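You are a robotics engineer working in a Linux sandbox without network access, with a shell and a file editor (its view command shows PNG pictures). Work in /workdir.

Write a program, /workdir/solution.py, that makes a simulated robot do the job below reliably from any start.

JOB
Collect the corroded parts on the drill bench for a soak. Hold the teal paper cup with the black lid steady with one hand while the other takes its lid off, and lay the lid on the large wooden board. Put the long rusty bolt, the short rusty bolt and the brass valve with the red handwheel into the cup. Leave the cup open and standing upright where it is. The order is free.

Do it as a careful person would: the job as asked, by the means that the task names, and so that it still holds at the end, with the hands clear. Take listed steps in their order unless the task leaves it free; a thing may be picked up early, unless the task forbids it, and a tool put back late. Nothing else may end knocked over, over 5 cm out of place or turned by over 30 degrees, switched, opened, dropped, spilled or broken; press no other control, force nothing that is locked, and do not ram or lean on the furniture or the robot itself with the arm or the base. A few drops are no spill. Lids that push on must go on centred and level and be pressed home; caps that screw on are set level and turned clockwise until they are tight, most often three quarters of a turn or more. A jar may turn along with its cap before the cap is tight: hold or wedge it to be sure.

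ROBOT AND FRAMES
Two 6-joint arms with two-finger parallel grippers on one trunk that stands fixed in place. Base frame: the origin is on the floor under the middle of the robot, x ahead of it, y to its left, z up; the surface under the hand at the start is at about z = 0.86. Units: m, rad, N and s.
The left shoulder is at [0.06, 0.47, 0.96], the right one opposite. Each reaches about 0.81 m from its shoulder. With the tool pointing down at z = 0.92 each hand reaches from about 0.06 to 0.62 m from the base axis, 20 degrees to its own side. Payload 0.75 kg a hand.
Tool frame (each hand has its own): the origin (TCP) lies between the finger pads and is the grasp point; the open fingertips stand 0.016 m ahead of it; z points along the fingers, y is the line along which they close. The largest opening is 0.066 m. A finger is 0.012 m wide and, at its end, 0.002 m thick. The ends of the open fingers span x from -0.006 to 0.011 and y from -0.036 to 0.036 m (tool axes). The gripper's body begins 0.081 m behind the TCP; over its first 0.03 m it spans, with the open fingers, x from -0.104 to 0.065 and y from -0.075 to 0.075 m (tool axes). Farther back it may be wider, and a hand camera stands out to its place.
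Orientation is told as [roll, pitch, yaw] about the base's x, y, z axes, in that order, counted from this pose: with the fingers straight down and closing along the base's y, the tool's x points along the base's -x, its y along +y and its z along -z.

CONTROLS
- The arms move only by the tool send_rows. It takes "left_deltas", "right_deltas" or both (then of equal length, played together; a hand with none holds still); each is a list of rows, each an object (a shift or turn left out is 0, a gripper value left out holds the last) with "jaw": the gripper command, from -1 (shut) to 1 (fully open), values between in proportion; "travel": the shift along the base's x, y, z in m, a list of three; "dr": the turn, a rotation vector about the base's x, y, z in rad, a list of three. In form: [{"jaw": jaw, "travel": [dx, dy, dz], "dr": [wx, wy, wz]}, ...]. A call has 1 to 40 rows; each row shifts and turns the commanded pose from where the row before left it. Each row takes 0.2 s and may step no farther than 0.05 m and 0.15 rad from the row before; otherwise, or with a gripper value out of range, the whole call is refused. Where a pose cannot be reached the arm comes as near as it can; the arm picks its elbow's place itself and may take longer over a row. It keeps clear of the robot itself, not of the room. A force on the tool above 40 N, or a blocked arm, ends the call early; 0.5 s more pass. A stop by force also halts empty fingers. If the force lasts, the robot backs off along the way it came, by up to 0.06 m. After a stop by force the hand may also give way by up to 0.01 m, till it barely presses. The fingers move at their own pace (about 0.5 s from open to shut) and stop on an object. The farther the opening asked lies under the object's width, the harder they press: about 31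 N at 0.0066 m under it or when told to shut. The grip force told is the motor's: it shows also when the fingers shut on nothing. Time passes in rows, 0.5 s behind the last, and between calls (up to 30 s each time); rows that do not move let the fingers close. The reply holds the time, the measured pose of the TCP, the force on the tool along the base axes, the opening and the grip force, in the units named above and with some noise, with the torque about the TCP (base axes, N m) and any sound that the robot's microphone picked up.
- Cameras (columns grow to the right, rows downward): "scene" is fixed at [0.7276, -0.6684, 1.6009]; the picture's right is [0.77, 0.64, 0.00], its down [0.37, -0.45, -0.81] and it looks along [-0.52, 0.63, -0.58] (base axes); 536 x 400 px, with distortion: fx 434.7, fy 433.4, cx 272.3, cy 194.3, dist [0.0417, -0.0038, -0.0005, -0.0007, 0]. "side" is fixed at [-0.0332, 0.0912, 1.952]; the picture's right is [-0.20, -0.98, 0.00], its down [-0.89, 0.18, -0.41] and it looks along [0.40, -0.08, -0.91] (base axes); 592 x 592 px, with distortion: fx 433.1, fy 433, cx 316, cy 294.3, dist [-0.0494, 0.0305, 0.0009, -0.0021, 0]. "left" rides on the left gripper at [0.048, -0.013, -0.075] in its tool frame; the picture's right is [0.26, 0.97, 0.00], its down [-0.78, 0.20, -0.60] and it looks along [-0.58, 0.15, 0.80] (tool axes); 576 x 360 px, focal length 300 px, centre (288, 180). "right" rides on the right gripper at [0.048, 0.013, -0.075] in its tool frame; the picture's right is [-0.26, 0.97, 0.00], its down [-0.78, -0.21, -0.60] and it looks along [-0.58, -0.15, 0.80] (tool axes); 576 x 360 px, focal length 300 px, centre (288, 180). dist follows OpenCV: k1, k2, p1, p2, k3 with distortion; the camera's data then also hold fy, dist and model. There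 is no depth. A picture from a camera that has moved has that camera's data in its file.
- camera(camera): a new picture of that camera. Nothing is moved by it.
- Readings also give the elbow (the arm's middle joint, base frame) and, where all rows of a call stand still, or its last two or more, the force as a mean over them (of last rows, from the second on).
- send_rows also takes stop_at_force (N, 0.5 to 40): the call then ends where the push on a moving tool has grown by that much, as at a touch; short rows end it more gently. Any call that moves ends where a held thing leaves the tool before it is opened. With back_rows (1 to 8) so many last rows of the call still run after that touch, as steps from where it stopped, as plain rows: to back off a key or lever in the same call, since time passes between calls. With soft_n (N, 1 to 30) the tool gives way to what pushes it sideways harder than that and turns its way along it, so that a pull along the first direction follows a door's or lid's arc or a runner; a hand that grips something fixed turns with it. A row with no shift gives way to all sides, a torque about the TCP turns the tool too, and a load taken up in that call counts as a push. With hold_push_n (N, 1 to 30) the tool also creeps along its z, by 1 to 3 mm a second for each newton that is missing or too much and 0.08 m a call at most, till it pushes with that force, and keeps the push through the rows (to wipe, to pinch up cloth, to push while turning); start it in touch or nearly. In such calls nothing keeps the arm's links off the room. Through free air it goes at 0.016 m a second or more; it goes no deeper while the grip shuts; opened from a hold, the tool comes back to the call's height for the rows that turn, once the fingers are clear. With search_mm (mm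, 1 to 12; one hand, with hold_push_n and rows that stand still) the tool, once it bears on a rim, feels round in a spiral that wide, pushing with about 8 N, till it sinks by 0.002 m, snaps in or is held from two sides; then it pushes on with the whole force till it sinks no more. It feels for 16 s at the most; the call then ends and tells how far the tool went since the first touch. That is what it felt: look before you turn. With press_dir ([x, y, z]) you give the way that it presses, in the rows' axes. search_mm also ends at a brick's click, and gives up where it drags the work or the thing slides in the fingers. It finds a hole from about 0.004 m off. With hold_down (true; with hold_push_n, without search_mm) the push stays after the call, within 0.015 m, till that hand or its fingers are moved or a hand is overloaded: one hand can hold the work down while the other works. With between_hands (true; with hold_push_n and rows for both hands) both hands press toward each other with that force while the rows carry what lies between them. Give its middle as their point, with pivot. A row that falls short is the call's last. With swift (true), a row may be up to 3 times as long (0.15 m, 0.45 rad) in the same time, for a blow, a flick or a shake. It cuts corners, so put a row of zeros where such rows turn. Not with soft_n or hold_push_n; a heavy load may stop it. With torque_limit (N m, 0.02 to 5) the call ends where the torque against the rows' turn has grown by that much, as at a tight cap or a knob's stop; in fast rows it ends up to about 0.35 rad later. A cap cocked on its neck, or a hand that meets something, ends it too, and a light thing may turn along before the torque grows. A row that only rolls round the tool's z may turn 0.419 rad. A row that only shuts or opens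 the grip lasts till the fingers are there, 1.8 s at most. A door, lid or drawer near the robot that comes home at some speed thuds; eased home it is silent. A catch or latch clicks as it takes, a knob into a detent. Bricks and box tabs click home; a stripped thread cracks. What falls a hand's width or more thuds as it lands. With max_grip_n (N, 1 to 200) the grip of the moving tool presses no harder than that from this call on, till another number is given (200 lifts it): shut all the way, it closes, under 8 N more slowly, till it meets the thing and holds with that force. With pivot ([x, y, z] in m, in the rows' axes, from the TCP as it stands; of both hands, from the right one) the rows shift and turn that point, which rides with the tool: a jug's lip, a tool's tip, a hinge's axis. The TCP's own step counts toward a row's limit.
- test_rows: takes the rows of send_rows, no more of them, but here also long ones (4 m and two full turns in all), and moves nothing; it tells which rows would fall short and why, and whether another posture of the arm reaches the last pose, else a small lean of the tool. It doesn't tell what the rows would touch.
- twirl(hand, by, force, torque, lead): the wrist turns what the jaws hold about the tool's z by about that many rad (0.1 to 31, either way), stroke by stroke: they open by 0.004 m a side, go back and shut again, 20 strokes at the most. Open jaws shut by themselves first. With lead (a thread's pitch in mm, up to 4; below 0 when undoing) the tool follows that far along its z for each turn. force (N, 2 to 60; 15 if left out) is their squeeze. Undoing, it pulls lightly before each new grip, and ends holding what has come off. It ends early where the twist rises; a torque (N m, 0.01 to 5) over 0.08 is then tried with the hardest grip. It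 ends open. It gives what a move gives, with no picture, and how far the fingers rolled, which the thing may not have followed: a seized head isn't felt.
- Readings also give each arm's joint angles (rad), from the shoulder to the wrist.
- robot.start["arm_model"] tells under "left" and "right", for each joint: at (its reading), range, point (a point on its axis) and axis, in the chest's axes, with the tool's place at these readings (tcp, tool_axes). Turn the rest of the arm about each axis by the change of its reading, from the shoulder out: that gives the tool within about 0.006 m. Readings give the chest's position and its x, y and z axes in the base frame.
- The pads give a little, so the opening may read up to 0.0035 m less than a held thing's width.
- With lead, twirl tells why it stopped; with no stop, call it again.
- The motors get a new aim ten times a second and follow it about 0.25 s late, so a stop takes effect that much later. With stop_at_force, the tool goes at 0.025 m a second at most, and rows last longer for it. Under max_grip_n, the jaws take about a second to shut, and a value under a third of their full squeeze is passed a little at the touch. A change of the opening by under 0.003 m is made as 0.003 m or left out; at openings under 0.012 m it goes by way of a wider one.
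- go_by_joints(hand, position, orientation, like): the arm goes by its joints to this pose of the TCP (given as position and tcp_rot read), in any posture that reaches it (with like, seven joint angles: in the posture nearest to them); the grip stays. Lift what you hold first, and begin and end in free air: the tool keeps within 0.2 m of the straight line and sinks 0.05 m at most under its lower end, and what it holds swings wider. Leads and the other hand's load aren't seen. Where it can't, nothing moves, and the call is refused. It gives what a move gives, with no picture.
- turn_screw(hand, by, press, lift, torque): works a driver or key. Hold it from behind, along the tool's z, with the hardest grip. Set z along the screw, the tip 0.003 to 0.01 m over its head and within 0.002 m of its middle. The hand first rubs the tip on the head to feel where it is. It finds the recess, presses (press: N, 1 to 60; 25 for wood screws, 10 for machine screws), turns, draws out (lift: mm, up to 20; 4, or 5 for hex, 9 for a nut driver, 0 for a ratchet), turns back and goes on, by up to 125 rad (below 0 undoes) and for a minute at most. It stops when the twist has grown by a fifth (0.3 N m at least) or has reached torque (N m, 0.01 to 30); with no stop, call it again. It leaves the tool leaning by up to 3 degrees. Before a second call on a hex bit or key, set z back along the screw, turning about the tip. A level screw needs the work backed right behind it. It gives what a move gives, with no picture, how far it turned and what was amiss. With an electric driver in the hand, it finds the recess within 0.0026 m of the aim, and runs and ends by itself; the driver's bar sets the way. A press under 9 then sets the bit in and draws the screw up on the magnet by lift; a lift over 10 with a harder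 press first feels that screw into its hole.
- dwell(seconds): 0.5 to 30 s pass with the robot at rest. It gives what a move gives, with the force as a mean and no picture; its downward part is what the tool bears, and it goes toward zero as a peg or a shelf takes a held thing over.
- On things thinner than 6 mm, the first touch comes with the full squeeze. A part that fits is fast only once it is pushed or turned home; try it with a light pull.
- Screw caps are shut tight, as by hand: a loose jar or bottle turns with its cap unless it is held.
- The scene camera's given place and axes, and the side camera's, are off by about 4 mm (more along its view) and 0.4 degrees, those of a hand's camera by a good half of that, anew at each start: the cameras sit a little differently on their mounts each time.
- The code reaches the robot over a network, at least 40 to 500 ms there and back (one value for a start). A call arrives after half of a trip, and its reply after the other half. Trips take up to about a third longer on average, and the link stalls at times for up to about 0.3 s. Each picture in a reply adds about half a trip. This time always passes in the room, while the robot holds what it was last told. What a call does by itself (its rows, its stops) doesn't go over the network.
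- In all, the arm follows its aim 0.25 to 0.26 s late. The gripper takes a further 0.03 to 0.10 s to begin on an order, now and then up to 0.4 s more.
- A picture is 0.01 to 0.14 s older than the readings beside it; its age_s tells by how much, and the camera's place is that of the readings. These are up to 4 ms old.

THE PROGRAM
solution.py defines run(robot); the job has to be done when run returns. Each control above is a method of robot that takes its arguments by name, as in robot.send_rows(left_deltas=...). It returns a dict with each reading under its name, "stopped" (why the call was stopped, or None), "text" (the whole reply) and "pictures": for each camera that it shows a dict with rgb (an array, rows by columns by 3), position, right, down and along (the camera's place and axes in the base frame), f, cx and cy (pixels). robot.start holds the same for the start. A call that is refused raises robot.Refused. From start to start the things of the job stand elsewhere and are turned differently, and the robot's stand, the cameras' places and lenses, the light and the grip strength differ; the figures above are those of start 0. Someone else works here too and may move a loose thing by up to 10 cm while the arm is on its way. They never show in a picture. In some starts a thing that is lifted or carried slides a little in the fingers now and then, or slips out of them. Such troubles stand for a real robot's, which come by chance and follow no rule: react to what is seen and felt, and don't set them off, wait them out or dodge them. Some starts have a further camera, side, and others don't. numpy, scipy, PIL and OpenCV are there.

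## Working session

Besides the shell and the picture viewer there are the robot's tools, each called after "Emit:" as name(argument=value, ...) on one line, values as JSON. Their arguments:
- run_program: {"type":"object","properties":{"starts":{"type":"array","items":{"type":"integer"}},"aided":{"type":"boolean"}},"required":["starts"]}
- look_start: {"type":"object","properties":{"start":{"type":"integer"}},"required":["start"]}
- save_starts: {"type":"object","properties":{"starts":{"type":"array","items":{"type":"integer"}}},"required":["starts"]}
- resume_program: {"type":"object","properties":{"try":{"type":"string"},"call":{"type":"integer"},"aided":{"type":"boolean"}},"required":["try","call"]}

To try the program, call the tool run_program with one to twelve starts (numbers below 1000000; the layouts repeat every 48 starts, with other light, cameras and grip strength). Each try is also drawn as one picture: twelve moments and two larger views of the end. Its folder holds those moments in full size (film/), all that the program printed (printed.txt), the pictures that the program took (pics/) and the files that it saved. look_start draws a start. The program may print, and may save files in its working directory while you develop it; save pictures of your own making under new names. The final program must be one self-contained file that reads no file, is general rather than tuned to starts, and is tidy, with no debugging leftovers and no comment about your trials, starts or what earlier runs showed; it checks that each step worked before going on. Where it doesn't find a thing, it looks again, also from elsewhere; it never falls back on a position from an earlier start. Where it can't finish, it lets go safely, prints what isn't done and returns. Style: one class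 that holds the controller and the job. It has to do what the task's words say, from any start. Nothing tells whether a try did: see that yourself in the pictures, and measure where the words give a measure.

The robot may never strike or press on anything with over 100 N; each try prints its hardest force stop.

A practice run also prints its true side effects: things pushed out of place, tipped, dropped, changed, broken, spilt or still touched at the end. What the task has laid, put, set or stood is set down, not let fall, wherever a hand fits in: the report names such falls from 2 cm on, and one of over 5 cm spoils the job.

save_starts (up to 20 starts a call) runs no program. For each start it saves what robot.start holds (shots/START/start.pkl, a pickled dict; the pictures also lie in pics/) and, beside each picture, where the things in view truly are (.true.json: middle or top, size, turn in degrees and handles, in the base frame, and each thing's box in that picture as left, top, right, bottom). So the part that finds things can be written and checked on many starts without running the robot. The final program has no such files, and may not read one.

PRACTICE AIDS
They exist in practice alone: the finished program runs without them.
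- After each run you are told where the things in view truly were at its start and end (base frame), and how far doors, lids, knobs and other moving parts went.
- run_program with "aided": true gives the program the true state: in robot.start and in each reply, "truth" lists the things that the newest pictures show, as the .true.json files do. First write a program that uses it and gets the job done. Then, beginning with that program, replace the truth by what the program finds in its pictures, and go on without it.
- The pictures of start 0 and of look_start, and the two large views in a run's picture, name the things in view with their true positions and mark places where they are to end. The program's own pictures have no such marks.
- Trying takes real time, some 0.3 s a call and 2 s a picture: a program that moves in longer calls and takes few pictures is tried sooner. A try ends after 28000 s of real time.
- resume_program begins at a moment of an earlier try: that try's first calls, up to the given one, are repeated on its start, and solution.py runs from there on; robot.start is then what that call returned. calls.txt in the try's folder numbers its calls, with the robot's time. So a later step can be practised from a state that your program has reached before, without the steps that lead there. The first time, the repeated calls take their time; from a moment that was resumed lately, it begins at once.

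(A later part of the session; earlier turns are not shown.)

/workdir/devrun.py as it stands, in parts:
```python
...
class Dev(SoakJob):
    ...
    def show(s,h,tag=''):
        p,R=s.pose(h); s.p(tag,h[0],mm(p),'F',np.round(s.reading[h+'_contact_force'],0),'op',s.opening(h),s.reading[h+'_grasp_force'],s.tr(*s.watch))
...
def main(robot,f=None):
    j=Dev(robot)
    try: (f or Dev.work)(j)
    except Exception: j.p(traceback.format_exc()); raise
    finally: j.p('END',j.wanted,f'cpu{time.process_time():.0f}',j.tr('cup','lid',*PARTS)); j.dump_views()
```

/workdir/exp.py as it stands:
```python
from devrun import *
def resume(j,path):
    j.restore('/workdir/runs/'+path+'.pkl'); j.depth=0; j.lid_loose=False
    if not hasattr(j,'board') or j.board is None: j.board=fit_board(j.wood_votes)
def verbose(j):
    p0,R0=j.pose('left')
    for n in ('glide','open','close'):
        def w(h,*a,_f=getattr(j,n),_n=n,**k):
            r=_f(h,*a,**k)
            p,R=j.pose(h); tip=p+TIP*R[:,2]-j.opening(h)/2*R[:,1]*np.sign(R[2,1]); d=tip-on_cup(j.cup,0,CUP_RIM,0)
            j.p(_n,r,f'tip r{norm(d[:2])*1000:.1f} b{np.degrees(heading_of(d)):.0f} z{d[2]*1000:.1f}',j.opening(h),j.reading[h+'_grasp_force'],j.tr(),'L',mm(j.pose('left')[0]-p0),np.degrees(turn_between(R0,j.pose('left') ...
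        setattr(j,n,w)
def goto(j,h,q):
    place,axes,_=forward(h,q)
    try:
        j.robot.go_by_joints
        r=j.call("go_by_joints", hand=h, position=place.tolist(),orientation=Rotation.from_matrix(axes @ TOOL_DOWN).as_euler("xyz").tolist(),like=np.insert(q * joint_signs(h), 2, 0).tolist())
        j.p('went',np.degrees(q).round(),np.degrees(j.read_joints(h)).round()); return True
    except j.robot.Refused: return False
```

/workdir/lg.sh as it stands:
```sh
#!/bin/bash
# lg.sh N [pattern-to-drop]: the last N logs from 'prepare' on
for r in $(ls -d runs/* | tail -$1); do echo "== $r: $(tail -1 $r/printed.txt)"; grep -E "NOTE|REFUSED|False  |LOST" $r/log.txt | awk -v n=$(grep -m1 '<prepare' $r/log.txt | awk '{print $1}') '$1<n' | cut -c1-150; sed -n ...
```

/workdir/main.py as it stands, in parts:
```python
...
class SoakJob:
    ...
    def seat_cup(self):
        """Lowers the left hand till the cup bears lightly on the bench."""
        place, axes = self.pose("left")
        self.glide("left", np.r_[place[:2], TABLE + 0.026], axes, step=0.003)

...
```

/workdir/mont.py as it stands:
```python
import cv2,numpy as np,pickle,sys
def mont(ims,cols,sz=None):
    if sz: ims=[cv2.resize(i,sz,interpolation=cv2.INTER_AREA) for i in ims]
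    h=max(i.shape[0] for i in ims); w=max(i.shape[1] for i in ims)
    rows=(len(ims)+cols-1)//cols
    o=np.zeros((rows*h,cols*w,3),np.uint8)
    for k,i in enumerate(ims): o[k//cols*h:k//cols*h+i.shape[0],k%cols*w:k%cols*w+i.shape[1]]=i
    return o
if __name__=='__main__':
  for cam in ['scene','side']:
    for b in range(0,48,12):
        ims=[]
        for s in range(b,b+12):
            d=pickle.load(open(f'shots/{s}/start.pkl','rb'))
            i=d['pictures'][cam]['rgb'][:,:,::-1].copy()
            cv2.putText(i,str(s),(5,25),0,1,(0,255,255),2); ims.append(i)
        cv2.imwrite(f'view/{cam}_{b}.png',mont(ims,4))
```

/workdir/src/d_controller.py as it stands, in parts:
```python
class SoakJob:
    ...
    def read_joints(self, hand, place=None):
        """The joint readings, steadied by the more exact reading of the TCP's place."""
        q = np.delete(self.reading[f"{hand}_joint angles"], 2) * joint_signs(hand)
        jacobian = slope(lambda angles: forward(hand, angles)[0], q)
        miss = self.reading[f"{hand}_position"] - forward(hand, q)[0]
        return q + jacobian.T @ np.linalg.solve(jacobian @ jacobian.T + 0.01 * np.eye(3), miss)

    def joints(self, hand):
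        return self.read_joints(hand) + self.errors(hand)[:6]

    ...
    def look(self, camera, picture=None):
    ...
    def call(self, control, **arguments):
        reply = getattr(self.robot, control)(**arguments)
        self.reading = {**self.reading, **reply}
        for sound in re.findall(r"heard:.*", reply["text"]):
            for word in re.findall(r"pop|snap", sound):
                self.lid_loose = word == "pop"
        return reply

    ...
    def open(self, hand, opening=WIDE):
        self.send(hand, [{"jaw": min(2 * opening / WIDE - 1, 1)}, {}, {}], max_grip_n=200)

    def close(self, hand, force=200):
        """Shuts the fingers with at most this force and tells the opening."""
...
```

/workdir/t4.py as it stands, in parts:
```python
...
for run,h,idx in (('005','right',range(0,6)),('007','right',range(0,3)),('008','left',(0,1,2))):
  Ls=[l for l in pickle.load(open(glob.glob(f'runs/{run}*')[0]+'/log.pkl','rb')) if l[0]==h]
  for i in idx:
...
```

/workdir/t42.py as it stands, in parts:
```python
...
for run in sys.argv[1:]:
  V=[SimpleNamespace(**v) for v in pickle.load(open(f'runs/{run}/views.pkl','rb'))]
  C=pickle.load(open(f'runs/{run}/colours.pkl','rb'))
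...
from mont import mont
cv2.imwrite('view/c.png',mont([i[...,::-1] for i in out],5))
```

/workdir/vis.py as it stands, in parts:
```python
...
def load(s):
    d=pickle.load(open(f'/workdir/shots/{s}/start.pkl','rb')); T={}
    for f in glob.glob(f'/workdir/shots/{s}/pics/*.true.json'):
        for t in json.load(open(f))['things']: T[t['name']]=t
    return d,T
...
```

```bash
cd /workdir; ./lg.sh 4
```

```text
== runs/042_start102: Not done, or not seen to be: laying the lid on the board; putting the valve into the cup
 73 100 <hold_cup() True cup[385,195,941]y80t0 lid[385,195,1032]y80t0
 86 116 NOTE send_rows ['heard: pop']
 91 127 inhand lid send_rows [4,7,46] op 0.0162 7.4 dip 12 xup 0.01 t 21
 92 128 closed r [378,173,1057] F [ -9. -15. 1.] op 0.0162 8.6 cup[385,195,941]y80t0 lid[389,215,1042]y80t21
 93 130 <take_lid(0) True cup[385,195,941]y80t0 lid[388,206,1080]y80t21
 93 130 REFUSED go_by_joints it found no way there; nothing moved [ 57. 37. 59. -108. -25. 13.] [ 47. 32. 71. -60. 26. -18.]
100 142 inhand lid send_rows [5,2,47] op 0.0154 8.7 dip 26 xup -0.0 t 27
106 153 <lay_lid(0.89) True cup[385,195,941]y80t0 lid[598,-9,898]y24t0
117 169 notice right l:[-2,0]1d
119 172 notice right l:[-3,-1]0d
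124 180 inhand long bolt send_rows [-29,-2,19] op 0.0108 33.3 dip 75 xup -0.25 t 2
125 181 closed r [385,12,879] F [-1. -1. 13.] op 0.0108 33.1 cup[385,194,941]y80t0 long bolt[413,29,868]y-146t2
127 185 <pick(right,long bolt) {end=3.14 roll=0.00 tilt=0.25 lean=0.00} cup[386,194,941]y80t0 long bolt[382,1,954]y-147t2
129 189 inhand long bolt go_by_joints [-30,3,18] op 0.0108 32.6 dip 6 xup 0.99 t 96
141 204 <put_in_cup(right,long bolt) True cup[386,195,941]y80t0 long bolt[387,195,920]y175t90
147 214 notice right s:[0,-1]1d
150 218 notice right s:[1,-1]1d
153 223 inhand short bolt send_rows [-12,1,14] op 0.0108 33.3 dip 76 xup -0.25 t 4
154 224 closed r [441,-259,878] F [-8. -2. 4.] op 0.0108 32.8 cup[386,195,941]y80t0 short bolt[446,-244,868]y69t4
156 228 <pick(right,short bolt) {end=0.00 roll=0.00 tilt=0.25 lean=0.00} cup[386,195,941]y80t0 short bolt[420,-275,954]y70t4
158 232 inhand short bolt go_by_joints [-17,-1,13] op 0.0108 32.9 dip 29 xup 0.32 t 68
159 234 inhand short bolt go_by_joints [-16,3,14] op 0.0108 33.0 dip 7 xup 0.99 t 101
163 237 SLID short bolt 13 dip 26.0
167 241 SLID short bolt 11 dip 17.0
175 251 <put_in_cup(right,short bolt) True cup[386,195,941]y80t0 short bolt[384,196,1013]y15t90
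181 261 notice right v:[2,2]0d
186 267 notice right v:[2,2]0d
190 274 inhand valve send_rows [-28,2,-3] op 0.0297 33.4 dip 76 xup -0.24 t 0
191 274 closed r [563,-212,878] F [-22. -7. -1.] op 0.0297 33.3 cup[386,195,941]y80t0 valve[554,-187,888]y106t0
193 279 <pick(right,valve) {end=3.14 roll=0.00 tilt=0.25 lean=0.00} cup[386,195,941]y80t0 valve[542,-216,977]y106t0
194 281 inhand valve go_by_joints [-30,-2,-4] op 0.0297 32.8 dip 48 xup -0.55 t 31
195 282 inhand valve go_by_joints [-34,-1,-4] op 0.0297 32.9 dip 21 xup 0.17 t 73
197 285 inhand valve go_by_joints [-32,4,-3] op 0.0297 32.8 dip 5 xup 1.0 t 100
203 291 SLID valve 11 dip 13.0
208 299 inhand valve send_rows [-24,4,25] op 0.0281 26.3 dip 3 xup 1.0 t 174
211 304 inhand valve send_rows [-27,4,29] op 0.0178 25.5 dip 3 xup 1.0 t 170
212 306 NOTE send_rows stopped in row 4 (right hand): the held thing left []
212 306 inhand valve send_rows [-41,8,18] op 0.0 25.7 dip 4 xup 1.0 t 157
213 307 inhand valve go_by_joints [-88,3,25] op 0.0 25.4 dip 5 xup 1.0 t 157
214 308 <put_in_cup(right,valve) False cup[385,205,944]y80t7 valve[391,214,1025]y83t158
271 368 <survey(['valve'],[554,-184]) False 
277 373 <look_for_strays() None cup[387,203,943]y81t5 valve[396,209,1025]y83t160
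287 382 <lid_on_board() False cup[388,203,943]y82t5 valve[397,209,1025]y83t159
302 403 END ['valve'] cpu39 cup[384,199,941]y79t0 lid[598,-9,898]y24t0 long bolt[385,199,920]y51t90 short bolt[388,232,992]y-88t85 valve[389,199,1021]y82t148
== runs/042_start103: Not done, or not seen to be: putting the valve into the cup
 69 102 sight left True True 1.0 [452,81,943] [0.3 0.7] cup[453,87,941]y-113t0
 71 105 sight left True True 1.0 [456,87,942] [0.1 0.4] cup[453,87,941]y-113t0
 77 115 <hold_cup() True cup[454,86,941]y-113t0 lid[454,86,1032]y-113t0
 98 142 NOTE send_rows ['heard: pop']
101 147 NOTE send_rows ['heard: snap']
102 149 <take_lid(0) False cup[459,90,942]y-113t3 lid[463,94,1032]y-113t3
121 174 NOTE send_rows ['heard: pop']
126 184 inhand lid send_rows [0,-1,43] op 0.0152 8.7 dip 13 xup 0.0 t 12
127 185 closed r [444,72,1052] F [-7. -9. 2.] op 0.0152 8.4 cup[457,89,945]y-113t1 lid[475,100,1041]y-118t12
127 185 <take_lid(0.001) True cup[457,89,945]y-113t1 lid[475,100,1041]y-118t12
128 188 REFUSED go_by_joints it found no way there; nothing moved [ 59. 19. 68. -110. 17. -155.] [ 52. 20. 75. -36. 5. -103.]
129 193 inhand lid send_rows [-5,-2,45] op 0.0152 8.4 dip 9 xup 0.79 t 126
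130 195 inhand lid go_by_joints [-7,6,43] op 0.0152 8.6 dip 7 xup -0.92 t 112
130 195 REFUSED go_by_joints it found no way there; nothing moved [ 48. 23. 82. 32. -9. -53.] [ 41. 24. 90. 104. -22. 1.]
131 202 inhand lid send_rows [-1,-1,47] op 0.0152 8.8 dip 26 xup 0.02 t 27
144 221 <lay_lid(0.89) True cup[456,88,947]y-113t1 lid[599,-101,898]y-143t0
155 237 notice right l:[0,0]-0d s:[3,4]-2d
158 241 notice right l:[0,-1]1d s:[2,4]-2d
163 249 inhand long bolt send_rows [-26,-1,18] op 0.0109 33.0 dip 75 xup -0.25 t 3
164 250 closed r [342,-167,879] F [-4. -2. 16.] op 0.0109 33.3 cup[454,88,944]y-113t0 long bolt[362,-189,868]y-47t3
166 254 <pick(right,long bolt) {end=0.00 roll=0.00 tilt=0.25 lean=0.00} cup[454,88,945]y-113t0 long bolt[334,-185,954]y-47t3
167 256 REFUSED go_by_joints it found no way there; nothing moved [ 54. 17. 85. 132. -43. -11.] [ 49. 22. 74. 101. -7. 51.]
168 260 REFUSED go_by_joints it found no way there; nothing moved [51. 23. 75. 98. -8. 51.] [ 46. 28. 64. 67. 27. 113.]
169 264 inhand long bolt send_rows [-30,-3,21] op 0.0105 33.8 dip 15 xup 0.97 t 93
176 275 sight right False 0 [457,86,941] [0. 0.] cup[457,85,945]y-114t4
176 275 <put_in_cup(right,long bolt) True cup[457,85,945]y-114t4 long bolt[453,84,921]y-8t81
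183 286 notice right s:[4,-2]2d
187 291 notice right s:[7,-3]1d
189 296 inhand short bolt send_rows [-20,-1,14] op 0.0109 32.8 dip 76 xup -0.25 t 4
190 297 closed r [461,-369,877] F [6. 1. 9.] op 0.0109 33.3 cup[457,85,946]y-114t4 short bolt[439,-362,868]y164t4
192 301 <pick(right,short bolt) {end=0.00 roll=0.00 tilt=0.25 lean=0.00} cup[458,85,946]y-114t4 short bolt[442,-373,957]y164t4
195 306 inhand short bolt go_by_joints [-16,-2,12] op 0.0105 32.9 dip 11 xup 0.98 t 97
195 306 REFUSED go_by_joints it found no way there; nothing moved [ 35. 24. 72. -68. 15. -105.] [ 46. 29. 69. -102. -23. -79.]
196 308 inhand short bolt send_rows [-16,-3,16] op 0.0105 33.1 dip 15 xup 0.96 t 92
203 318 sight right False 0 [457,86,941] [0. 0.] cup[454,86,946]y-114t2
203 318 <put_in_cup(right,short bolt) True cup[454,86,946]y-114t2 short bolt[473,108,997]y-152t87
212 331 notice right v:[4,-5]2d
214 336 inhand valve send_rows [-35,0,-2] op 0.03 32.8 dip 76 xup -0.25 t 0
215 337 closed r [342,-415,877] F [-4. -1. 2.] op 0.03 32.3 cup[455,86,946]y-114t2 valve[323,-388,888]y122t0
217 341 <pick(right,valve) {end=0.00 roll=0.00 tilt=0.25 lean=0.00} cup[455,86,947]y-114t2 valve[316,-411,975]y122t0
219 344 inhand valve go_by_joints [-34,-5,-3] op 0.0296 31.0 dip 35 xup 0.69 t 66
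228 353 SLID valve 12 dip 29.0
233 359 SLID valve 6 dip 23.0
239 369 inhand valve send_rows [-31,-3,15] op 0.0293 29.9 dip 18 xup 0.95 t 126
242 377 inhand valve send_rows [-29,-2,19] op 0.0289 29.2 dip 18 xup 0.95 t 136
250 386 SLID valve 37 dip 62.0
250 386 <put_in_cup(right,valve) False cup[460,97,946]y-112t10 valve[462,109,1070]y66t133
252 389 inhand valve go_by_joints [-29,-6,18] op 0.0265 31.5 dip 21 xup 0.93 t 135
254 392 inhand valve go_by_joints [-34,-7,18] op 0.0261 30.4 dip 66 xup 0.08 t 67
258 398 inhand valve send_rows [-37,-3,14] op 0.0261 30.8 dip 76 xup -0.24 t 49
260 401 inhand valve send_rows [-36,-3,-6] op 0.0257 30.1 dip 75 xup -0.25 t 24
262 404 <put_back(right,valve) True cup[460,96,947]y-112t10 valve[318,-393,888]y128t0
263 404 notice scene v:[5,4]2d
268 410 notice right v:[3,-2]1d
268 410 <survey(['valve'],[328,-388]) True 
273 418 notice right v:[3,-5]3d
274 418 notice right v:[3,-5]2d
275 420 inhand valve send_rows [-26,-15,87] op 0.0 25.6 dip 76 xup -0.24 t 0
276 421 closed r [335,-438,967] F [-3. 0. 1.] op 0.0 25.6 cup[460,96,948]y-112t10 valve[318,-393,888]y128t0
277 423 <pick(right,valve) None cup[460,96,948]y-112t10 valve[318,-393,888]y128t0
278 423 notice scene v:[6,4]2d
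283 429 notice right v:[3,-2]2d
283 429 <survey(['valve'],[321,-395]) True 
288 438 notice right v:[4,-5]3d
289 438 notice right v:[5,-5]1d
291 442 closed r [334,-437,964] F [2. 1. 4.] op 0.0 22.6 cup[459,95,948]y-112t9 valve[318,-393,888]y128t0
293 444 <pick(right,valve) None cup[459,95,948]y-112t9 valve[318,-393,888]y128t0
294 444 notice scene v:[6,4]1d
299 450 notice right v:[3,-3]1d
299 450 <survey(['valve'],[321,-395]) True 
304 459 notice right v:[4,-5]3d
305 459 notice right v:[4,-5]3d
307 463 closed r [334,-439,966] F [-8. 2. -2.] op 0.0 25.8 cup[460,95,948]y-112t9 valve[318,-393,888]y128t0
308 464 <pick(right,valve) None cup[460,95,948]y-112t9 valve[318,-393,888]y128t0
309 464 notice scene v:[5,4]2d
314 470 notice right v:[3,-3]1d
314 470 <survey(['valve'],[321,-396]) True 
319 480 notice right v:[5,-5]-2d
321 482 notice right v:[4,-6]2d
323 487 inhand valve send_rows [-35,0,-2] op 0.03 33.0 dip 76 xup -0.25 t 1
324 488 closed r [339,-418,877] F [-2. -0. 3.] op 0.03 32.6 cup[460,95,948]y-112t9 valve[317,-393,888]y128t0
325 490 <pick(right,valve) {end=3.14 roll=0.00 tilt=0.25 lean=0.00} cup[460,95,948]y-112t9 valve[322,-400,917]y128t0
327 494 inhand valve go_by_joints [-31,-5,-3] op 0.0296 32.9 dip 13 xup 0.98 t 91
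333 499 SLID valve 7 dip 23.0
337 504 SLID valve 6 dip 29.0
345 516 inhand valve send_rows [-29,-3,-10] op 0.0293 30.5 dip 26 xup 0.9 t 63
347 520 inhand valve send_rows [-27,-2,-14] op 0.0293 30.7 dip 27 xup 0.89 t 57
354 529 SLID valve 34 dip -3.0
356 532 inhand valve go_by_joints [-27,-7,-13] op 0.0293 29.6 dip -2 xup 1.0 t 88
360 536 SLID valve 10 dip -6.0
360 536 <put_in_cup(right,valve) False cup[460,91,944]y-111t5 valve[461,94,1076]y-114t89
361 538 REFUSED go_by_joints it found no way there; nothing moved [ 40. 14. 71. -148. 21. -31.] [ 25. 5. 87. -151. -11. -5.]
363 542 inhand valve go_by_joints [-31,-2,-15] op 0.0293 29.6 dip 55 xup 0.35 t 32
366 546 NOTE send_rows ['heard: thud']
366 546 <put_back(right,valve) True cup[460,91,945]y-111t5 valve[3,-668,39]y-35t23
419 603 <survey(['valve'],[321,-396]) False 
425 608 <look_for_strays() None cup[460,91,946]y-112t5 valve[-12,-700,17]y-42t84
428 611 <lid_on_board() True cup[460,91,946]y-112t5 valve[-12,-700,17]y-42t84
442 632 END ['valve'] cpu60 cup[454,88,941]y-112t0 lid[599,-101,898]y-143t0 long bolt[451,86,916]y-29t76 short bolt[469,83,903]y75t108 valve[-12,-700,17]y-42t84
== runs/042_start106: Not done, or not seen to be: laying the lid on the board; putting the valve into the cup; leaving the cup upright in its place
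 78 97 <hold_cup() True cup[453,321,941]y45t0 lid[453,321,1032]y45t0
 88 115 <move_cup(..) True cup[458,167,941]y46t0 lid[458,167,1032]y46t0
 96 124 <calibrate(right,2) True 
 96 124 cal left [-0.49 -0.13 0.35 -0.65 -2.25 0.43] [-1.5 -0.7 1.3] sd [0.18 0.11 0.1 0.05 0.04 0.18] [0.3 0.2 0.4]
 96 124 cal right [-0.53 0.12 0. -0.91 1.7 4.49] [-0.5 -1.1 -0.7] sd [0.06 0.13 0.19 0.07 0.08 0.2 ] [0.5 0.3 0.8]
 96 124 <bring_cup_in_reach() True cup[458,167,941]y46t0 lid[458,167,1032]y46t0
109 141 NOTE send_rows ['heard: pop']
114 151 inhand lid send_rows [-4,-1,45] op 0.0155 8.4 dip 13 xup 0.01 t 12
115 152 closed r [456,141,1051] F [-12. -14. 1.] op 0.0155 8.6 cup[459,168,941]y46t0 lid[463,184,1042]y44t12
116 154 <take_lid(0) True cup[459,168,941]y46t0 lid[460,174,1079]y44t12
132 176 <lay_lid(0.89) True cup[459,168,941]y46t0 lid[579,79,898]y33t0
144 192 notice right l:[-1,-4]-0d s:[3,-4]-3d
147 196 notice right l:[-1,-3]-0d s:[3,-3]-3d
151 202 inhand long bolt send_rows [-26,3,23] op 0.01 23.0 dip 66 xup -0.23 t 4
153 204 closed r [311,114,882] F [ 9. 27. -1.] op 0.0096 23.2 cup[460,165,948]y45t0 long bolt[343,111,868]y160t4
155 208 <pick(right,long bolt) {end=3.14 roll=0.00 tilt=0.25 lean=-0.35} cup[460,165,949]y45t0 long bolt[305,74,949]y159t6
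157 211 inhand long bolt go_by_joints [-26,0,28] op 0.0096 22.2 dip 34 xup 0.62 t 52
158 213 inhand long bolt go_by_joints [-30,-4,28] op 0.0096 23.4 dip -2 xup 1.0 t 100
167 224 sight right True True 0.98 [465,157,947] [ 2.2 -1.8] cup[462,163,948]y46t3
167 224 <put_in_cup(right,long bolt) True cup[462,163,948]y46t3 long bolt[464,174,927]y-37t92
173 235 notice right s:[-3,-6]0d v:[-4,-4]9d
177 239 notice right s:[-3,-6]-1d
182 247 inhand short bolt send_rows [-16,7,14] op 0.0107 23.1 dip 76 xup -0.24 t 4
183 247 closed r [473,-60,878] F [17. 20. -1.] op 0.0107 23.0 cup[463,163,950]y46t3 short bolt[492,-53,868]y-177t4
185 252 <pick(right,short bolt) {end=3.14 roll=0.00 tilt=0.25 lean=0.00} cup[463,163,950]y46t2 short bolt[459,-66,960]y-177t5
186 254 inhand short bolt go_by_joints [-10,1,18] op 0.0107 22.9 dip 46 xup 0.28 t 49
187 255 inhand short bolt go_by_joints [-16,-4,19] op 0.0107 22.8 dip 6 xup 0.99 t 94
193 263 NOTE send_rows ['heard: thud']
195 265 sight right False 0 [465,157,947] [ 2.2 -1.8] cup[460,163,949]y46t1
195 265 <put_in_cup(right,short bolt) True cup[460,163,949]y46t1 short bolt[452,154,913]y178t62
201 273 notice right v:[-4,-6]-1d
204 277 notice right v:[-4,-6]2d
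207 282 inhand valve send_rows [-31,6,-2] op 0.03 23.7 dip 76 xup -0.25 t 1
208 283 closed r [441,-206,878] F [-6. -5. 2.] op 0.03 22.6 cup[460,163,950]y46t1 valve[471,-207,888]y167t1
210 287 <pick(right,valve) {end=0.00 roll=0.00 tilt=0.25 lean=0.00} cup[460,163,950]y46t1 valve[432,-213,972]y168t6
211 288 inhand valve go_by_joints [-27,4,3] op 0.03 22.9 dip 56 xup 0.09 t 42
212 290 inhand valve go_by_joints [-28,-2,5] op 0.0296 23.4 dip 25 xup 0.69 t 81
213 291 inhand valve go_by_joints [-32,-4,4] op 0.0296 22.9 dip -1 xup 1.0 t 112
220 297 SLID valve 24 dip 29.0
220 297 <put_in_cup(right,valve) False cup[460,163,950]y46t1 valve[469,165,1082]y-112t105
221 299 NOTE go_by_joints stopped (right hand): the force on the tool passed [] [472,161,1117] [ 54. 46. 41. 57. 15. 123.] [0.2, -0.9, -1.6]
222 300 NOTE go_by_joints stopped (right hand): the force on the tool passed [] [491,133,1082] [ 50. 45. 46. 52. 21. 114.] [-15.6, -12.1, -1.0]
222 300 inhand valve go_by_joints [-30,-4,8] op 0.0296 22.8 dip 14 xup 0.95 t 105
222 300 <put_back(right,valve) False cup[483,147,952]y49t20 valve[493,133,1050]y-149t105
222 300 REFUSED go_by_joints it found no way there; nothing moved [ 50. 45. 46. 52. 21. 114.] [ 52. 37. 49. 102. -18. 84.]
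224 305 inhand valve go_by_joints [-32,-6,5] op 0.0296 23.2 dip 41 xup 0.71 t 76
227 308 inhand valve go_by_joints [-37,-3,4] op 0.0296 22.9 dip 46 xup 0.35 t 62
230 311 REFUSED go_by_joints it found no way there; nothing moved [ 44. 31. 68. 101. -18. 131.] [ 31. 25. 77. 61. 28. 134.]
231 314 inhand valve send_rows [-30,-5,9] op 0.0296 23.0 dip 27 xup 0.78 t 88
233 316 <lid_on_board() False cup[494,145,945]y50t31 valve[548,-68,1003]y-41t88
234 319 inhand valve go_by_joints [-27,1,9] op 0.0296 23.3 dip 39 xup 0.65 t 77
235 320 inhand valve go_by_joints [-31,6,6] op 0.0296 23.1 dip 59 xup -0.04 t 40
235 320 OFFBENCH [258,-470,1214]
236 322 inhand valve go_by_joints [-37,4,4] op 0.0296 23.1 dip 77 xup -0.23 t 16
247 342 <move_cup([array([0.4588, 0.3144])]) False cup[542,263,897]y59t85 lid[579,79,898]y33t0
251 348 sight left False 0 [465,157,947] [ 2.2 -1.8] cup[542,263,897]y59t85
252 348 sight left False 0 [465,157,947] [ 2.2 -1.8] cup[542,263,897]y59t85
255 353 sight left False 0 [465,157,947] [ 2.2 -1.8] cup[542,263,897]y59t85
258 356 sight left False 0 [465,157,947] [ 2.2 -1.8] cup[542,263,897]y59t85
261 360 sight left False 0 [465,157,947] [ 2.2 -1.8] cup[542,263,897]y59t85
264 364 sight left False 0 [465,157,947] [ 2.2 -1.8] cup[542,263,897]y59t85
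264 364 <calibrate(left,1) False 
268 370 END ['valve'] cpu41 cup[542,263,897]y59t85 lid[579,79,898]y33t0 long bolt[551,269,873]y-32t87 short bolt[529,264,872]y-25t145 valve[248,-467,1196]y-179t18
== runs/042_start113: Not done, or not seen to be: laying the lid on the board; putting the short bolt into the cup; putting the valve into the cup; leaving the cup upright in its place
147 182 <hold_cup() True cup[520,319,941]y135t0 lid[520,319,1032]y135t0
157 201 <move_cup(..) True cup[470,143,941]y135t0 lid[470,142,1032]y135t0
164 209 <calibrate(right,2) True 
164 209 cal left [ 1.62 0.07 -0.11 -4.12 -1.52 1.2 ] [0.2 1.9 1.2] sd [0.17 0.15 0.14 0.07 0.05 0.19] [0.3 0.2 0.5]
164 209 cal right [ 0.38 0.01 -0.18 -1.61 -0.82 -1.6 ] [-2.3 2.2 6.8] sd [0.07 0.16 0.21 0.1 0.07 0.21] [0.4 0.4 1. ]
164 209 <bring_cup_in_reach() True cup[469,144,942]y135t0 lid[469,144,1033]y135t0
178 226 NOTE send_rows ['heard: pop']
183 236 inhand lid send_rows [8,0,39] op 0.0154 8.5 dip 13 xup -0.01 t 13
184 237 closed r [474,119,1053] F [-13. -15. 0.] op 0.0154 8.7 cup[470,145,946]y135t0 lid[470,157,1044]y133t13
185 240 <take_lid(0) True cup[470,145,946]y135t0 lid[469,147,1083]y132t13
200 261 <lay_lid(0.89) True cup[470,145,948]y135t1 lid[547,-58,898]y103t0
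221 291 notice right l:[6,-5]-1d
226 296 notice right l:[4,-7]-1d
231 304 inhand long bolt send_rows [-26,7,27] op 0.0111 22.5 dip 61 xup -0.48 t 3
232 305 closed r [286,137,879] F [-1. 1. 9.] op 0.0111 23.2 cup[469,146,941]y135t0 long bolt[304,168,868]y-130t3
234 309 <pick(right,long bolt) {end=3.14 roll=0.00 tilt=0.50 lean=0.00} cup[469,146,941]y135t0 long bolt[268,119,947]y-130t3
234 309 OFFBENCH [272,112,949]
235 312 inhand long bolt go_by_joints [-33,2,26] op 0.0109 22.7 dip 34 xup -0.0 t 60
236 314 inhand long bolt go_by_joints [-28,-5,24] op 0.0109 22.6 dip 4 xup 1.0 t 112
247 327 <put_in_cup(right,long bolt) True cup[469,146,941]y135t0 long bolt[464,140,919]y-141t116
248 327 notice scene s:[1,1]-1d
253 332 notice right v:[4,-3]1d
256 336 notice right s:[5,-4]-1d v:[5,-4]1d
256 336 <survey(['short bolt'],None) True 
261 344 notice right s:[4,-3]2d
263 346 notice right s:[4,-2]2d
268 354 inhand short bolt send_rows [-8,-1,13] op 0.0109 22.5 dip 76 xup -0.24 t 4
269 355 closed r [270,-51,879] F [-4. -2. 12.] op 0.0109 23.0 cup[469,146,941]y135t0 short bolt[278,-58,868]y-36t4
271 359 NOTE send_rows stopped in row 9 (right hand): the held thing left ['heard: thud']
271 359 <pick(right,short bolt) None cup[469,146,941]y135t0 short bolt[200,53,53]y-104t4
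350 442 <survey(['short bolt'],[283,-61]) False 
355 449 notice right v:LOST
356 451 <pick(right,valve) None cup[469,146,941]y135t0 valve[374,0,888]y-144t0
362 456 notice right v:[6,-4]-3d
362 456 <survey(['valve'],[416,-93]) True 
366 463 notice right v:[4,-4]1d
369 466 notice right v:[5,-4]-0d
372 472 inhand valve send_rows [-29,6,-3] op 0.0298 23.5 dip 76 xup -0.24 t 0
373 473 closed r [355,-21,878] F [ 9. 15. -1.] op 0.0298 22.8 cup[469,146,941]y135t0 valve[374,0,888]y-144t0
375 477 <pick(right,valve) {end=3.14 roll=0.00 tilt=0.25 lean=0.00} cup[469,146,941]y135t0 valve[348,-28,974]y-144t2
376 479 inhand valve go_by_joints [-25,-1,1] op 0.0298 22.7 dip 42 xup 0.29 t 57
377 481 inhand valve go_by_joints [-32,-6,0] op 0.0298 22.6 dip 4 xup 1.0 t 103
384 487 SLID valve 10 dip 24.0
384 487 <put_in_cup(right,valve) False cup[469,146,941]y135t0 valve[473,147,1074]y-109t101
385 489 NOTE go_by_joints stopped (right hand): the force on the tool passed [] [476,144,1092] [ 50. 46. 45. 73. 25. 106.] [-11.9, -11.7, -2.6]
386 490 NOTE go_by_joints stopped (right hand): the force on the tool passed [] [483,122,1070] [ 47. 44. 48. 64. 31. 103.] [-19.0, -17.9, -2.2]
386 490 <put_back(right,valve) False cup[497,140,946]y95t14 valve[478,112,1040]y160t89
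387 492 NOTE go_by_joints stopped (right hand): the force on the tool passed [] [478,96,1040] [ 45. 42. 51. 53. 39. 105.] [-18.6, -18.4, -4.2]
388 493 NOTE go_by_joints stopped (right hand): the force on the tool passed [] [479,96,1043] [ 45. 42. 51. 53. 39. 105.] [2.0, 1.7, 0.4]
398 508 <lid_on_board() False cup[496,64,917]y126t69 valve[487,-89,1059]y123t51
399 510 inhand valve go_by_joints [-27,-1,-1] op 0.0295 21.5 dip 63 xup 0.03 t 34
400 511 OFFBENCH [245,-470,1219]
408 521 sight left False 0 [476,142,941] [0.1 0.3] cup[496,64,917]y126t69
413 526 sight left False 0 [496,75,941] [0. 0.] cup[496,64,917]y126t69
416 529 sight left False 0 [496,75,941] [0. 0.] cup[496,64,917]y126t69
419 533 sight left False 0 [496,75,941] [0. 0.] cup[496,64,917]y126t69
422 536 sight left False 0 [496,75,941] [0. 0.] cup[496,64,917]y126t69
422 536 <calibrate(left,1) False 
427 542 sight left False 0 [496,75,941] [0. 0.] cup[496,64,917]y126t69
432 547 sight left False 0 [496,76,941] [0. 0.] cup[496,64,917]y126t69
435 550 sight left False 0 [496,76,941] [0. 0.] cup[496,64,917]y126t69
438 554 sight left False 0 [496,76,941] [0. 0.] cup[496,64,917]y126t69
441 557 sight left False 0 [496,76,941] [0. 0.] cup[496,64,917]y126t69
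441 557 <calibrate(left,1) False 
446 563 sight left False 0 [496,76,941] [0. 0.] cup[496,64,917]y126t69
451 568 sight left False 0 [496,76,941] [0. 0.] cup[496,64,917]y126t69
454 571 sight left False 0 [496,76,941] [0. 0.] cup[496,64,917]y126t69
457 574 sight left False 0 [496,76,941] [0. 0.] cup[496,64,917]y126t69
460 578 sight left False 0 [496,76,941] [0. 0.] cup[496,64,917]y126t69
460 578 <calibrate(left,1) False 
465 584 sight left False 0 [496,76,941] [0. 0.] cup[496,64,917]y126t69
470 588 sight left False 0 [496,76,941] [0. 0.] cup[496,64,917]y126t69
473 592 sight left False 0 [496,76,941] [0. 0.] cup[496,64,917]y126t69
476 596 sight left False 0 [496,76,941] [0. 0.] cup[496,64,917]y126t69
479 599 sight left False 0 [496,76,941] [0. 0.] cup[496,64,917]y126t69
479 599 <calibrate(left,1) False 
484 605 sight left False 0 [496,76,941] [0. 0.] cup[496,64,917]y126t69
489 610 sight left False 0 [496,76,941] [0. 0.] cup[496,64,917]y126t69
492 613 sight left False 0 [496,76,941] [0. 0.] cup[496,64,917]y126t69
495 617 sight left False 0 [496,76,941] [0. 0.] cup[496,64,917]y126t69
498 621 sight left False 0 [496,76,941] [0. 0.] cup[496,64,917]y126t69
498 621 <calibrate(left,1) False 
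503 627 sight left False 0 [496,76,941] [0. 0.] cup[496,64,917]y126t69
508 631 sight left False 0 [496,76,941] [0. 0.] cup[496,64,917]y126t69
511 635 sight left False 0 [496,76,941] [0. 0.] cup[496,64,917]y126t69
514 639 sight left False 0 [496,76,941] [0. 0.] cup[496,64,917]y126t69
517 642 sight left False 0 [496,76,941] [0. 0.] cup[496,64,917]y126t69
517 642 <calibrate(left,1) False 
517 642 <hold_cup() False cup[496,64,917]y126t69 lid[547,-58,898]y103t0
518 642 sight left False 0 [496,76,941] [0. 0.] cup[496,64,917]y126t69
521 646 sight left False 0 [496,76,941] [0. 0.] cup[496,64,917]y126t69
524 650 sight left False 0 [496,76,941] [0. 0.] cup[496,64,917]y126t69
527 653 sight left False 0 [496,76,941] [0. 0.] cup[496,64,917]y126t69
530 657 sight left False 0 [496,76,941] [0. 0.] cup[496,64,917]y126t69
530 657 <calibrate(left,1) False 
534 663 END ['short bolt', 'valve'] cpu95 cup[496,64,917]y126t69 lid[547,-58,898]y103t0 long bolt[493,74,888]y-89t81 short bolt[200,53,54]y-104t4 valve[238,-470,1202]y179
```

```bash
cd /workdir && cat > vv.py <<'E'
"""vv.py RUN:n,n,.. ... : montage of the program's views by call number"""
import sys,pickle,cv2,glob,os,numpy as np
from mont import mont
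ims=[]
for a in sys.argv[1:]:
    run,ns=a.split(':'); run=sorted(glob.glob(f'runs/{run}*'))[-1]; ns=list(map(int,ns.split(',')))
    vs=pickle.load(open(run+'/views.pkl','rb'))
    for n in ns:
        v=min(vs,key=lambda v:abs(v['n']-n)); i=v['rgb'][...,::-1].copy(); i=(255*(i/255.)**.8).astype(np.uint8)
        s=float(os.environ.get('S',.7)); i=cv2.resize(i,None,fx=s,fy=s,interpolation=cv2.INTER_AREA)
        cv2.putText(i,f"{run[-3:]} {v['n']}",(5,18),0,.6,(0,255,255),2); ims.append(i)
cv2.imwrite('view/c.png',mont(ims,int(os.environ.get('C',4))))
E
grep -h -B1 -A1 "look_at(\[5[0-9][0-9],-*[0-9]*,890" runs/042_start102/log.txt runs/042_start106/log.txt | cut -c1-120; python - <<'E'
import json,glob,numpy as np
t=json.load(open(glob.glob('/workdir/shots/0/pics/*scene.true.json')[0] if glob.glob('/workdir/shots/0/pics/*scene.true.json') else glob.glob('/workdir/shots/0/**/*.true.json',recursive=True)[0]))
t=t if isinstance(t,list) else t.get('things',t)
for x in t: print({k:v for k,v in x.items() if k in('name','size')})
E
python vv.py 042_start103:176,203,228,233 042_start102:141,175,203,281 042_start106:167,195,220,233
```

```text
280   375   notice right w0.080
280   375  <look_at([596,-4,890]) view from 277 
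283   378   notice right w0.080
283   378  <look_at([596,-4,890]) view from 280 
287   382   notice right w0.080
287   382  <look_at([596,-4,890]) view from 283 
287   382 <lid_on_board() False from 277 cup[388,203,943]y82t5 valve[397,209,1025]y83t159
--
226   306   notice right w0.076
226   306  <look_at([584,80,890]) view from 222 
227   308   inhand valve go_by_joints [-37,-3,4] op 0.0296 22.9 dip 46 xup 0.35 t 62
229   309   notice right w0.076
229   309  <look_at([584,80,890]) view from 226 
230   311   REFUSED go_by_joints it found no way there; nothing moved [ 44.  31.  68. 101. -18. 131.] [ 31.  25.  77.  6
--
233   316   notice right w0.076
233   316  <look_at([584,80,890]) view from 229 
233   316 <lid_on_board() False from 222 cup[494,145,945]y50t31 valve[548,-68,1003]y-41t88
{'name': 'paper coffee cup', 'size': [0.09, 0.088, 0.162]}
{'name': 'long rusty bolt', 'size': [0.108, 0.022, 0.019]}
{'name': 'short rusty bolt', 'size': [0.078, 0.022, 0.019]}
{'name': 'tarnished brass valve', 'size': [0.07, 0.04, 0.056]}
{'name': 'drill vise screw'}
{'name': 'drill vise jaw'}
{'name': 'drill press switch'}
{'name': 'drill press chuck'}
{'name': 'drill press table'}
{'name': 'drill press quill'}
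{'name': 'cup lid', 'size': [0.092, 0.092, 0.016]}
{'name': 'drill press feed lever'}
{'name': 'pine block', 'size': [0.09, 0.06, 0.03]}
{'name': 'table crank'}
```

View /workdir/view/c.png

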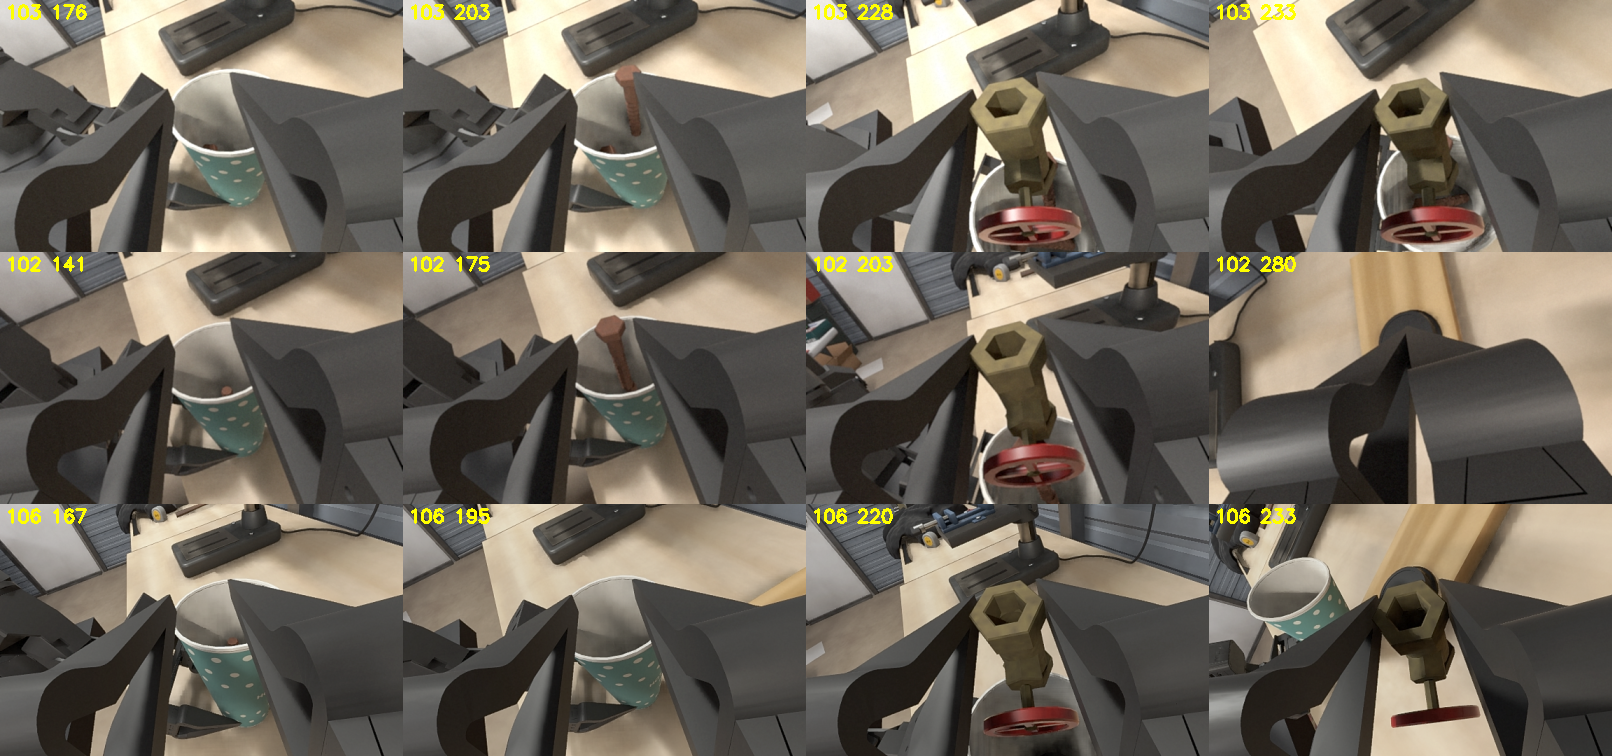

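```bash
cd /workdir && ls runs/042_start106/*.pkl runs/042_start102/*.pkl runs/042_start103/*.pkl runs/042_start113/*.pkl | tr '\n' ' '; grep -n "closed l" runs/042_start106/log.txt runs/042_start103/log.txt | cut -c1-150; cat > solution.py <<'E'
import sys; sys.path.insert(0,'/workdir')
from exp import *
def f(j):
    resume(j,'042_start106/snap132')
    def st(tag,n=1):
        for _ in range(n):
            j.look('scene'); j.watch=('cup',); j.show('left',tag+str(np.degrees(j.joints('left')).round(1))+str(np.degrees(j.aim['left']-j.read_joints('left')).round(1)))
            if n>1: j.call('dwell',seconds=10)
    st('start'); j.seat_cup(); st('seat'); j.open('left'); st('open'); j.close('left',14); st('closed'); j.seat_cup(); st('seat',4)
    j.seat_cup(); st('seat'); j.open('left'); st('open',2); j.close('left',6); st('closed',4)
def run(robot): main(robot,f)
E
```

```text
runs/042_start102/colours.pkl runs/042_start102/prep.pkl runs/042_start102/snap106.pkl runs/042_start102/snap141.pkl runs/042_start102/snap175.pkl runs/042_start102/snap271.pkl runs/042_start102/snap73.pkl runs/042_start102/views.pkl runs/042_start103/colours.pkl runs/042_start103/prep.pkl runs/042_start103/snap144.pkl runs/042_start103/snap176.pkl runs/042_start103/snap203.pkl runs/042_start103/snap419.pkl runs/042_start103/snap77.pkl runs/042_start103/views.pkl runs/042_start106/colours.pkl runs/042_start106/prep.pkl runs/042_start106/snap132.pkl runs/042_start106/snap167.pkl runs/042_start106/snap195.pkl runs/042_start106/snap222.pkl runs/042_start106/snap78.pkl runs/042_start106/snap96.pkl runs/042_start106/views.pkl runs/042_start113/colours.pkl runs/042_start113/prep.pkl runs/042_start113/snap147.pkl runs/042_start113/snap164.pkl runs/042_start113/snap200.pkl runs/042_start113/snap247.pkl runs/042_start113/snap350.pkl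 runs/042_start113/snap386.pkl runs/042_start113/snap517.pkl runs/042_start113/views.pkl runs/042_start106/log.txt:33: 77    96  closed l [445,321,888] F [-6.  4.  4.] op 0.0585 12.5 cup[453,321,941]y46t0 lid[453,321,1032]y46t0
runs/042_start106/log.txt:35: 87   114     closed l [448,167,888] F [0. 1. 1.] op 0.0585 12.1 cup[458,167,941]y46t0 lid[458,167,1032]y46t0
runs/042_start106/log.txt:54:136   181  closed l [449,169,881] F [0. 0. 4.] op 0.0573 12.7 cup[459,168,941]y46t0 lid[579,79,898]y33t0
runs/042_start106/log.txt:110:247   342    closed l [444,322,884] F [ 1. -0. -1.] op 0.0 0.1 cup[542,263,897]y59t85 lid[579,79,898]y33t0
runs/042_start103/log.txt:33: 76   114  closed l [446,95,887] F [-8.  7.  2.] op 0.0577 12.0 cup[454,87,941]y-113t0 lid[454,86,1032]y-113t0
runs/042_start103/log.txt:39:106   154   closed l [447,94,886] F [-1.  1.  2.] op 0.0581 11.6 cup[456,86,941]y-113t0 lid[457,87,1031]y-113t0
runs/042_start103/log.txt:56:148   226  closed l [446,95,884] F [-1. -1.  3.] op 0.0577 11.2 cup[455,87,941]y-113t0 lid[599,-101,898]y-143t0
```

Emit:
resume_program(try="042_start106", call=132, aided=true)

```text
start 106: the program ran to its end; ended at 295 s after 34 calls; force stops 0; side effects: coffee cup was pushed out of place; coffee cup is still touched; picture: runs/043_start106/film.png
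truly, at the start (base frame, m): paper coffee cup middle [0.452, 0.321, 0.941], turned 45.0 degrees; long rusty bolt middle [0.343, 0.112, 0.868], turned 160.0 degrees; short rusty bolt middle [0.493, -0.053, 0.868], turned -177.0 degrees; tarnished brass valve middle [0.47, -0.206, 0.888], turned 165.0 degrees; cup lid middle [0.452, 0.321, 1.032], turned 45.0 degrees; pine block middle [0.55, -0.311, 0.875], turned 0.0 degrees; drill vise screw middle [0.453, 0.655, 1.07], turned to -0.0 degrees (shut 0.0, open 2520.0); drill press feed lever middle [0.62, 0.569, 1.33], turned to -0.0 degrees (shut 0.0, open 160.0); drill press switch middle [0.52, 0.655, 1.331], turned to -0.0 degrees (shut 0.0, open 50.0)
truly, at the end (base frame, m): paper coffee cup middle [0.46, 0.166, 0.941], turned 46.0 degrees; long rusty bolt middle [0.343, 0.112, 0.868], turned 160.0 degrees; short rusty bolt middle [0.493, -0.053, 0.868], turned -177.0 degrees; tarnished brass valve middle [0.47, -0.206, 0.888], turned 165.0 degrees; cup lid middle [0.579, 0.079, 0.898], turned 33.0 degrees; oak board middle [0.65, 0.1, 0.875], turned 0.0 degrees; spring clamp middle [0.296, 0.095, 0.711], turned 0.0 degrees; spring clamp middle [0.296, -0.03, 0.711], turned 0.0 degrees; pine block middle [0.55, -0.311, 0.875], turned 0.0 degrees
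truly, parts that move: drill vise screw turns from 0 (shut) to 2520 (open) degrees: -0 at the start, -0 to -0 on the way, -0 at the end; drill press feed lever turns from 0 (shut) to 160 (open) degrees: -0 at the start, -0 to -0 on the way, -0 at the end; drill press switch turns from 0 (shut) to 50 (open) degrees: -0 at the start, -0 to -0 on the way, -0 at the end; drill vise jaw slides from 0 (shut) to 28 (open) mm: -0 at the start, -0 to -0 on the way, -0 at the end; drill press chuck turns from 0 (shut) to 360 (open) degrees: 0 at the start, 0 to 0 on the way, 0 at the end; drill press quill slides from 0 (shut) to 70 (open) mm: -0 at the start, -0 to -0 on the way, -0 at the end; drill press table slides from 0 (shut) to 80 (open) mm: 60 at the start, 60 to 60 on the way, 60 at the end; table crank turns from -2160 (shut) to 720 (open) degrees: -0 at the start, -0 to -0 on the way, -0 at the end
```

```bash
cd /workdir && grep -v closed.l $(ls -d runs/* | tail -1)/log.txt | sed 's/  */ /g' | cut -c1-170
```

```text
133 176 start[-44.1 18.7 127.8 -29.9 -33.2 18. ][-0.1 0.1 0.2 -0.3 0.2 0.1] l [449,168,888] F [-0. 1. 7.] op 0.0585 12.4 cup[459,168,941]y46t0
135 177 seat[-44.1 18.7 127.8 -29.9 -33.3 18.1][-0.1 0.4 0.2 0.4 -0.4 -0.6] l [449,168,888] F [-4. 6. 10.] op 0.0585 12.4 cup[459,168,941]y46t0
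137 180 open[-44.2 18.7 127.8 -30.3 -33.4 18.3][-0. 0.4 0.3 0.8 -0.3 -0.8] l [450,169,888] F [-2. 2. 0.] op 0.0659 0.1 cup[459,168,941]y46t0
140 182 closed[-44.2 18.7 127.7 -30.7 -33.4 18.5][ 0. 0.4 0.3 1.2 -0.3 -1. ] l [450,169,888] F [-2. 3. 0.] op 0.0585 12.3 cup[459,168,941]y46t0
142 183 seat[-44.2 19.2 127.8 -28.8 -34.3 17.2][-0.1 0.3 0.3 -0.4 0.3 -0. ] l [450,167,888] F [ 2. -3. 12.] op 0.0585 12.0 cup[459,166,941]y46t0
144 194 seat[-44.2 19.2 127.7 -29.1 -34.2 17.3][-0.1 0.3 0.4 -0.1 0.2 -0.1] l [450,167,888] F [-0. 2. 8.] op 0.0585 13.0 cup[460,166,941]y46t0
146 205 seat[-44.2 19.2 127.6 -29.1 -34.1 17.3][-0.1 0.3 0.4 -0.1 0.1 -0.1] l [450,167,888] F [0. 1. 7.] op 0.0585 12.7 cup[460,166,941]y46t0
148 215 seat[-44.2 19.2 127.6 -29.1 -34.1 17.3][-0.1 0.3 0.4 -0.1 0.1 -0.1] l [451,167,888] F [0. 1. 8.] op 0.0585 12.5 cup[460,166,941]y46t0
151 227 seat[-44.2 19.5 127.6 -28.8 -34.7 17.1][-0. 0.3 0.4 0.2 0.3 -0.2] l [451,166,887] F [ 1. -1. 12.] op 0.0585 12.1 cup[460,166,941]y46t0
153 228 open[-44.2 19.9 127.7 -28.8 -34.6 16.8][-0.1 -0.1 0.3 0.2 0.2 0.1] l [450,167,882] F [ 2. -2. 6.] op 0.0659 0.2 cup[460,166,941]y46t0
155 239 open[-44.1 19.9 127.7 -28.5 -34.3 16.6][-0.1 -0.1 0.4 -0.1 -0.1 0.3] l [450,167,882] F [ 2. -3. 4.] op 0.0659 0.0 cup[460,166,941]y46t0
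159 252 closed[-44.2 19.9 127.7 -29.1 -34.3 16.9][-0.1 -0.1 0.4 0.4 -0.1 -0. ] l [450,168,882] F [ 0. -1. 7.] op 0.0614 4.7 cup[460,167,941]y46t0
161 263 closed[-44.2 19.9 127.7 -29.1 -34.3 17. ][-0.1 -0.1 0.4 0.4 -0.1 -0.1] l [450,168,882] F [1. 1. 7.] op 0.0614 4.1 cup[460,167,941]y46t0
163 274 closed[-44.2 19.9 127.7 -29.1 -34.3 17. ][-0.1 -0.1 0.4 0.4 -0.1 -0.1] l [450,168,882] F [-1. 1. 8.] op 0.0614 4.1 cup[460,167,941]y46t0
165 284 closed[-44.2 19.9 127.7 -29.1 -34.3 17. ][-0.1 -0.1 0.3 0.4 -0.1 -0.1] l [450,168,882] F [ 4. -4. 7.] op 0.0614 4.3 cup[460,167,941]y46t0
166 295 END ['long bolt', 'short bolt', 'valve'] cpu2 cup[460,166,941]y46t0 lid[579,79,898]y33t0 long bolt[343,112,868]y160t3 short bolt[493,-53,868]y-177t4 valve[470,-20
```

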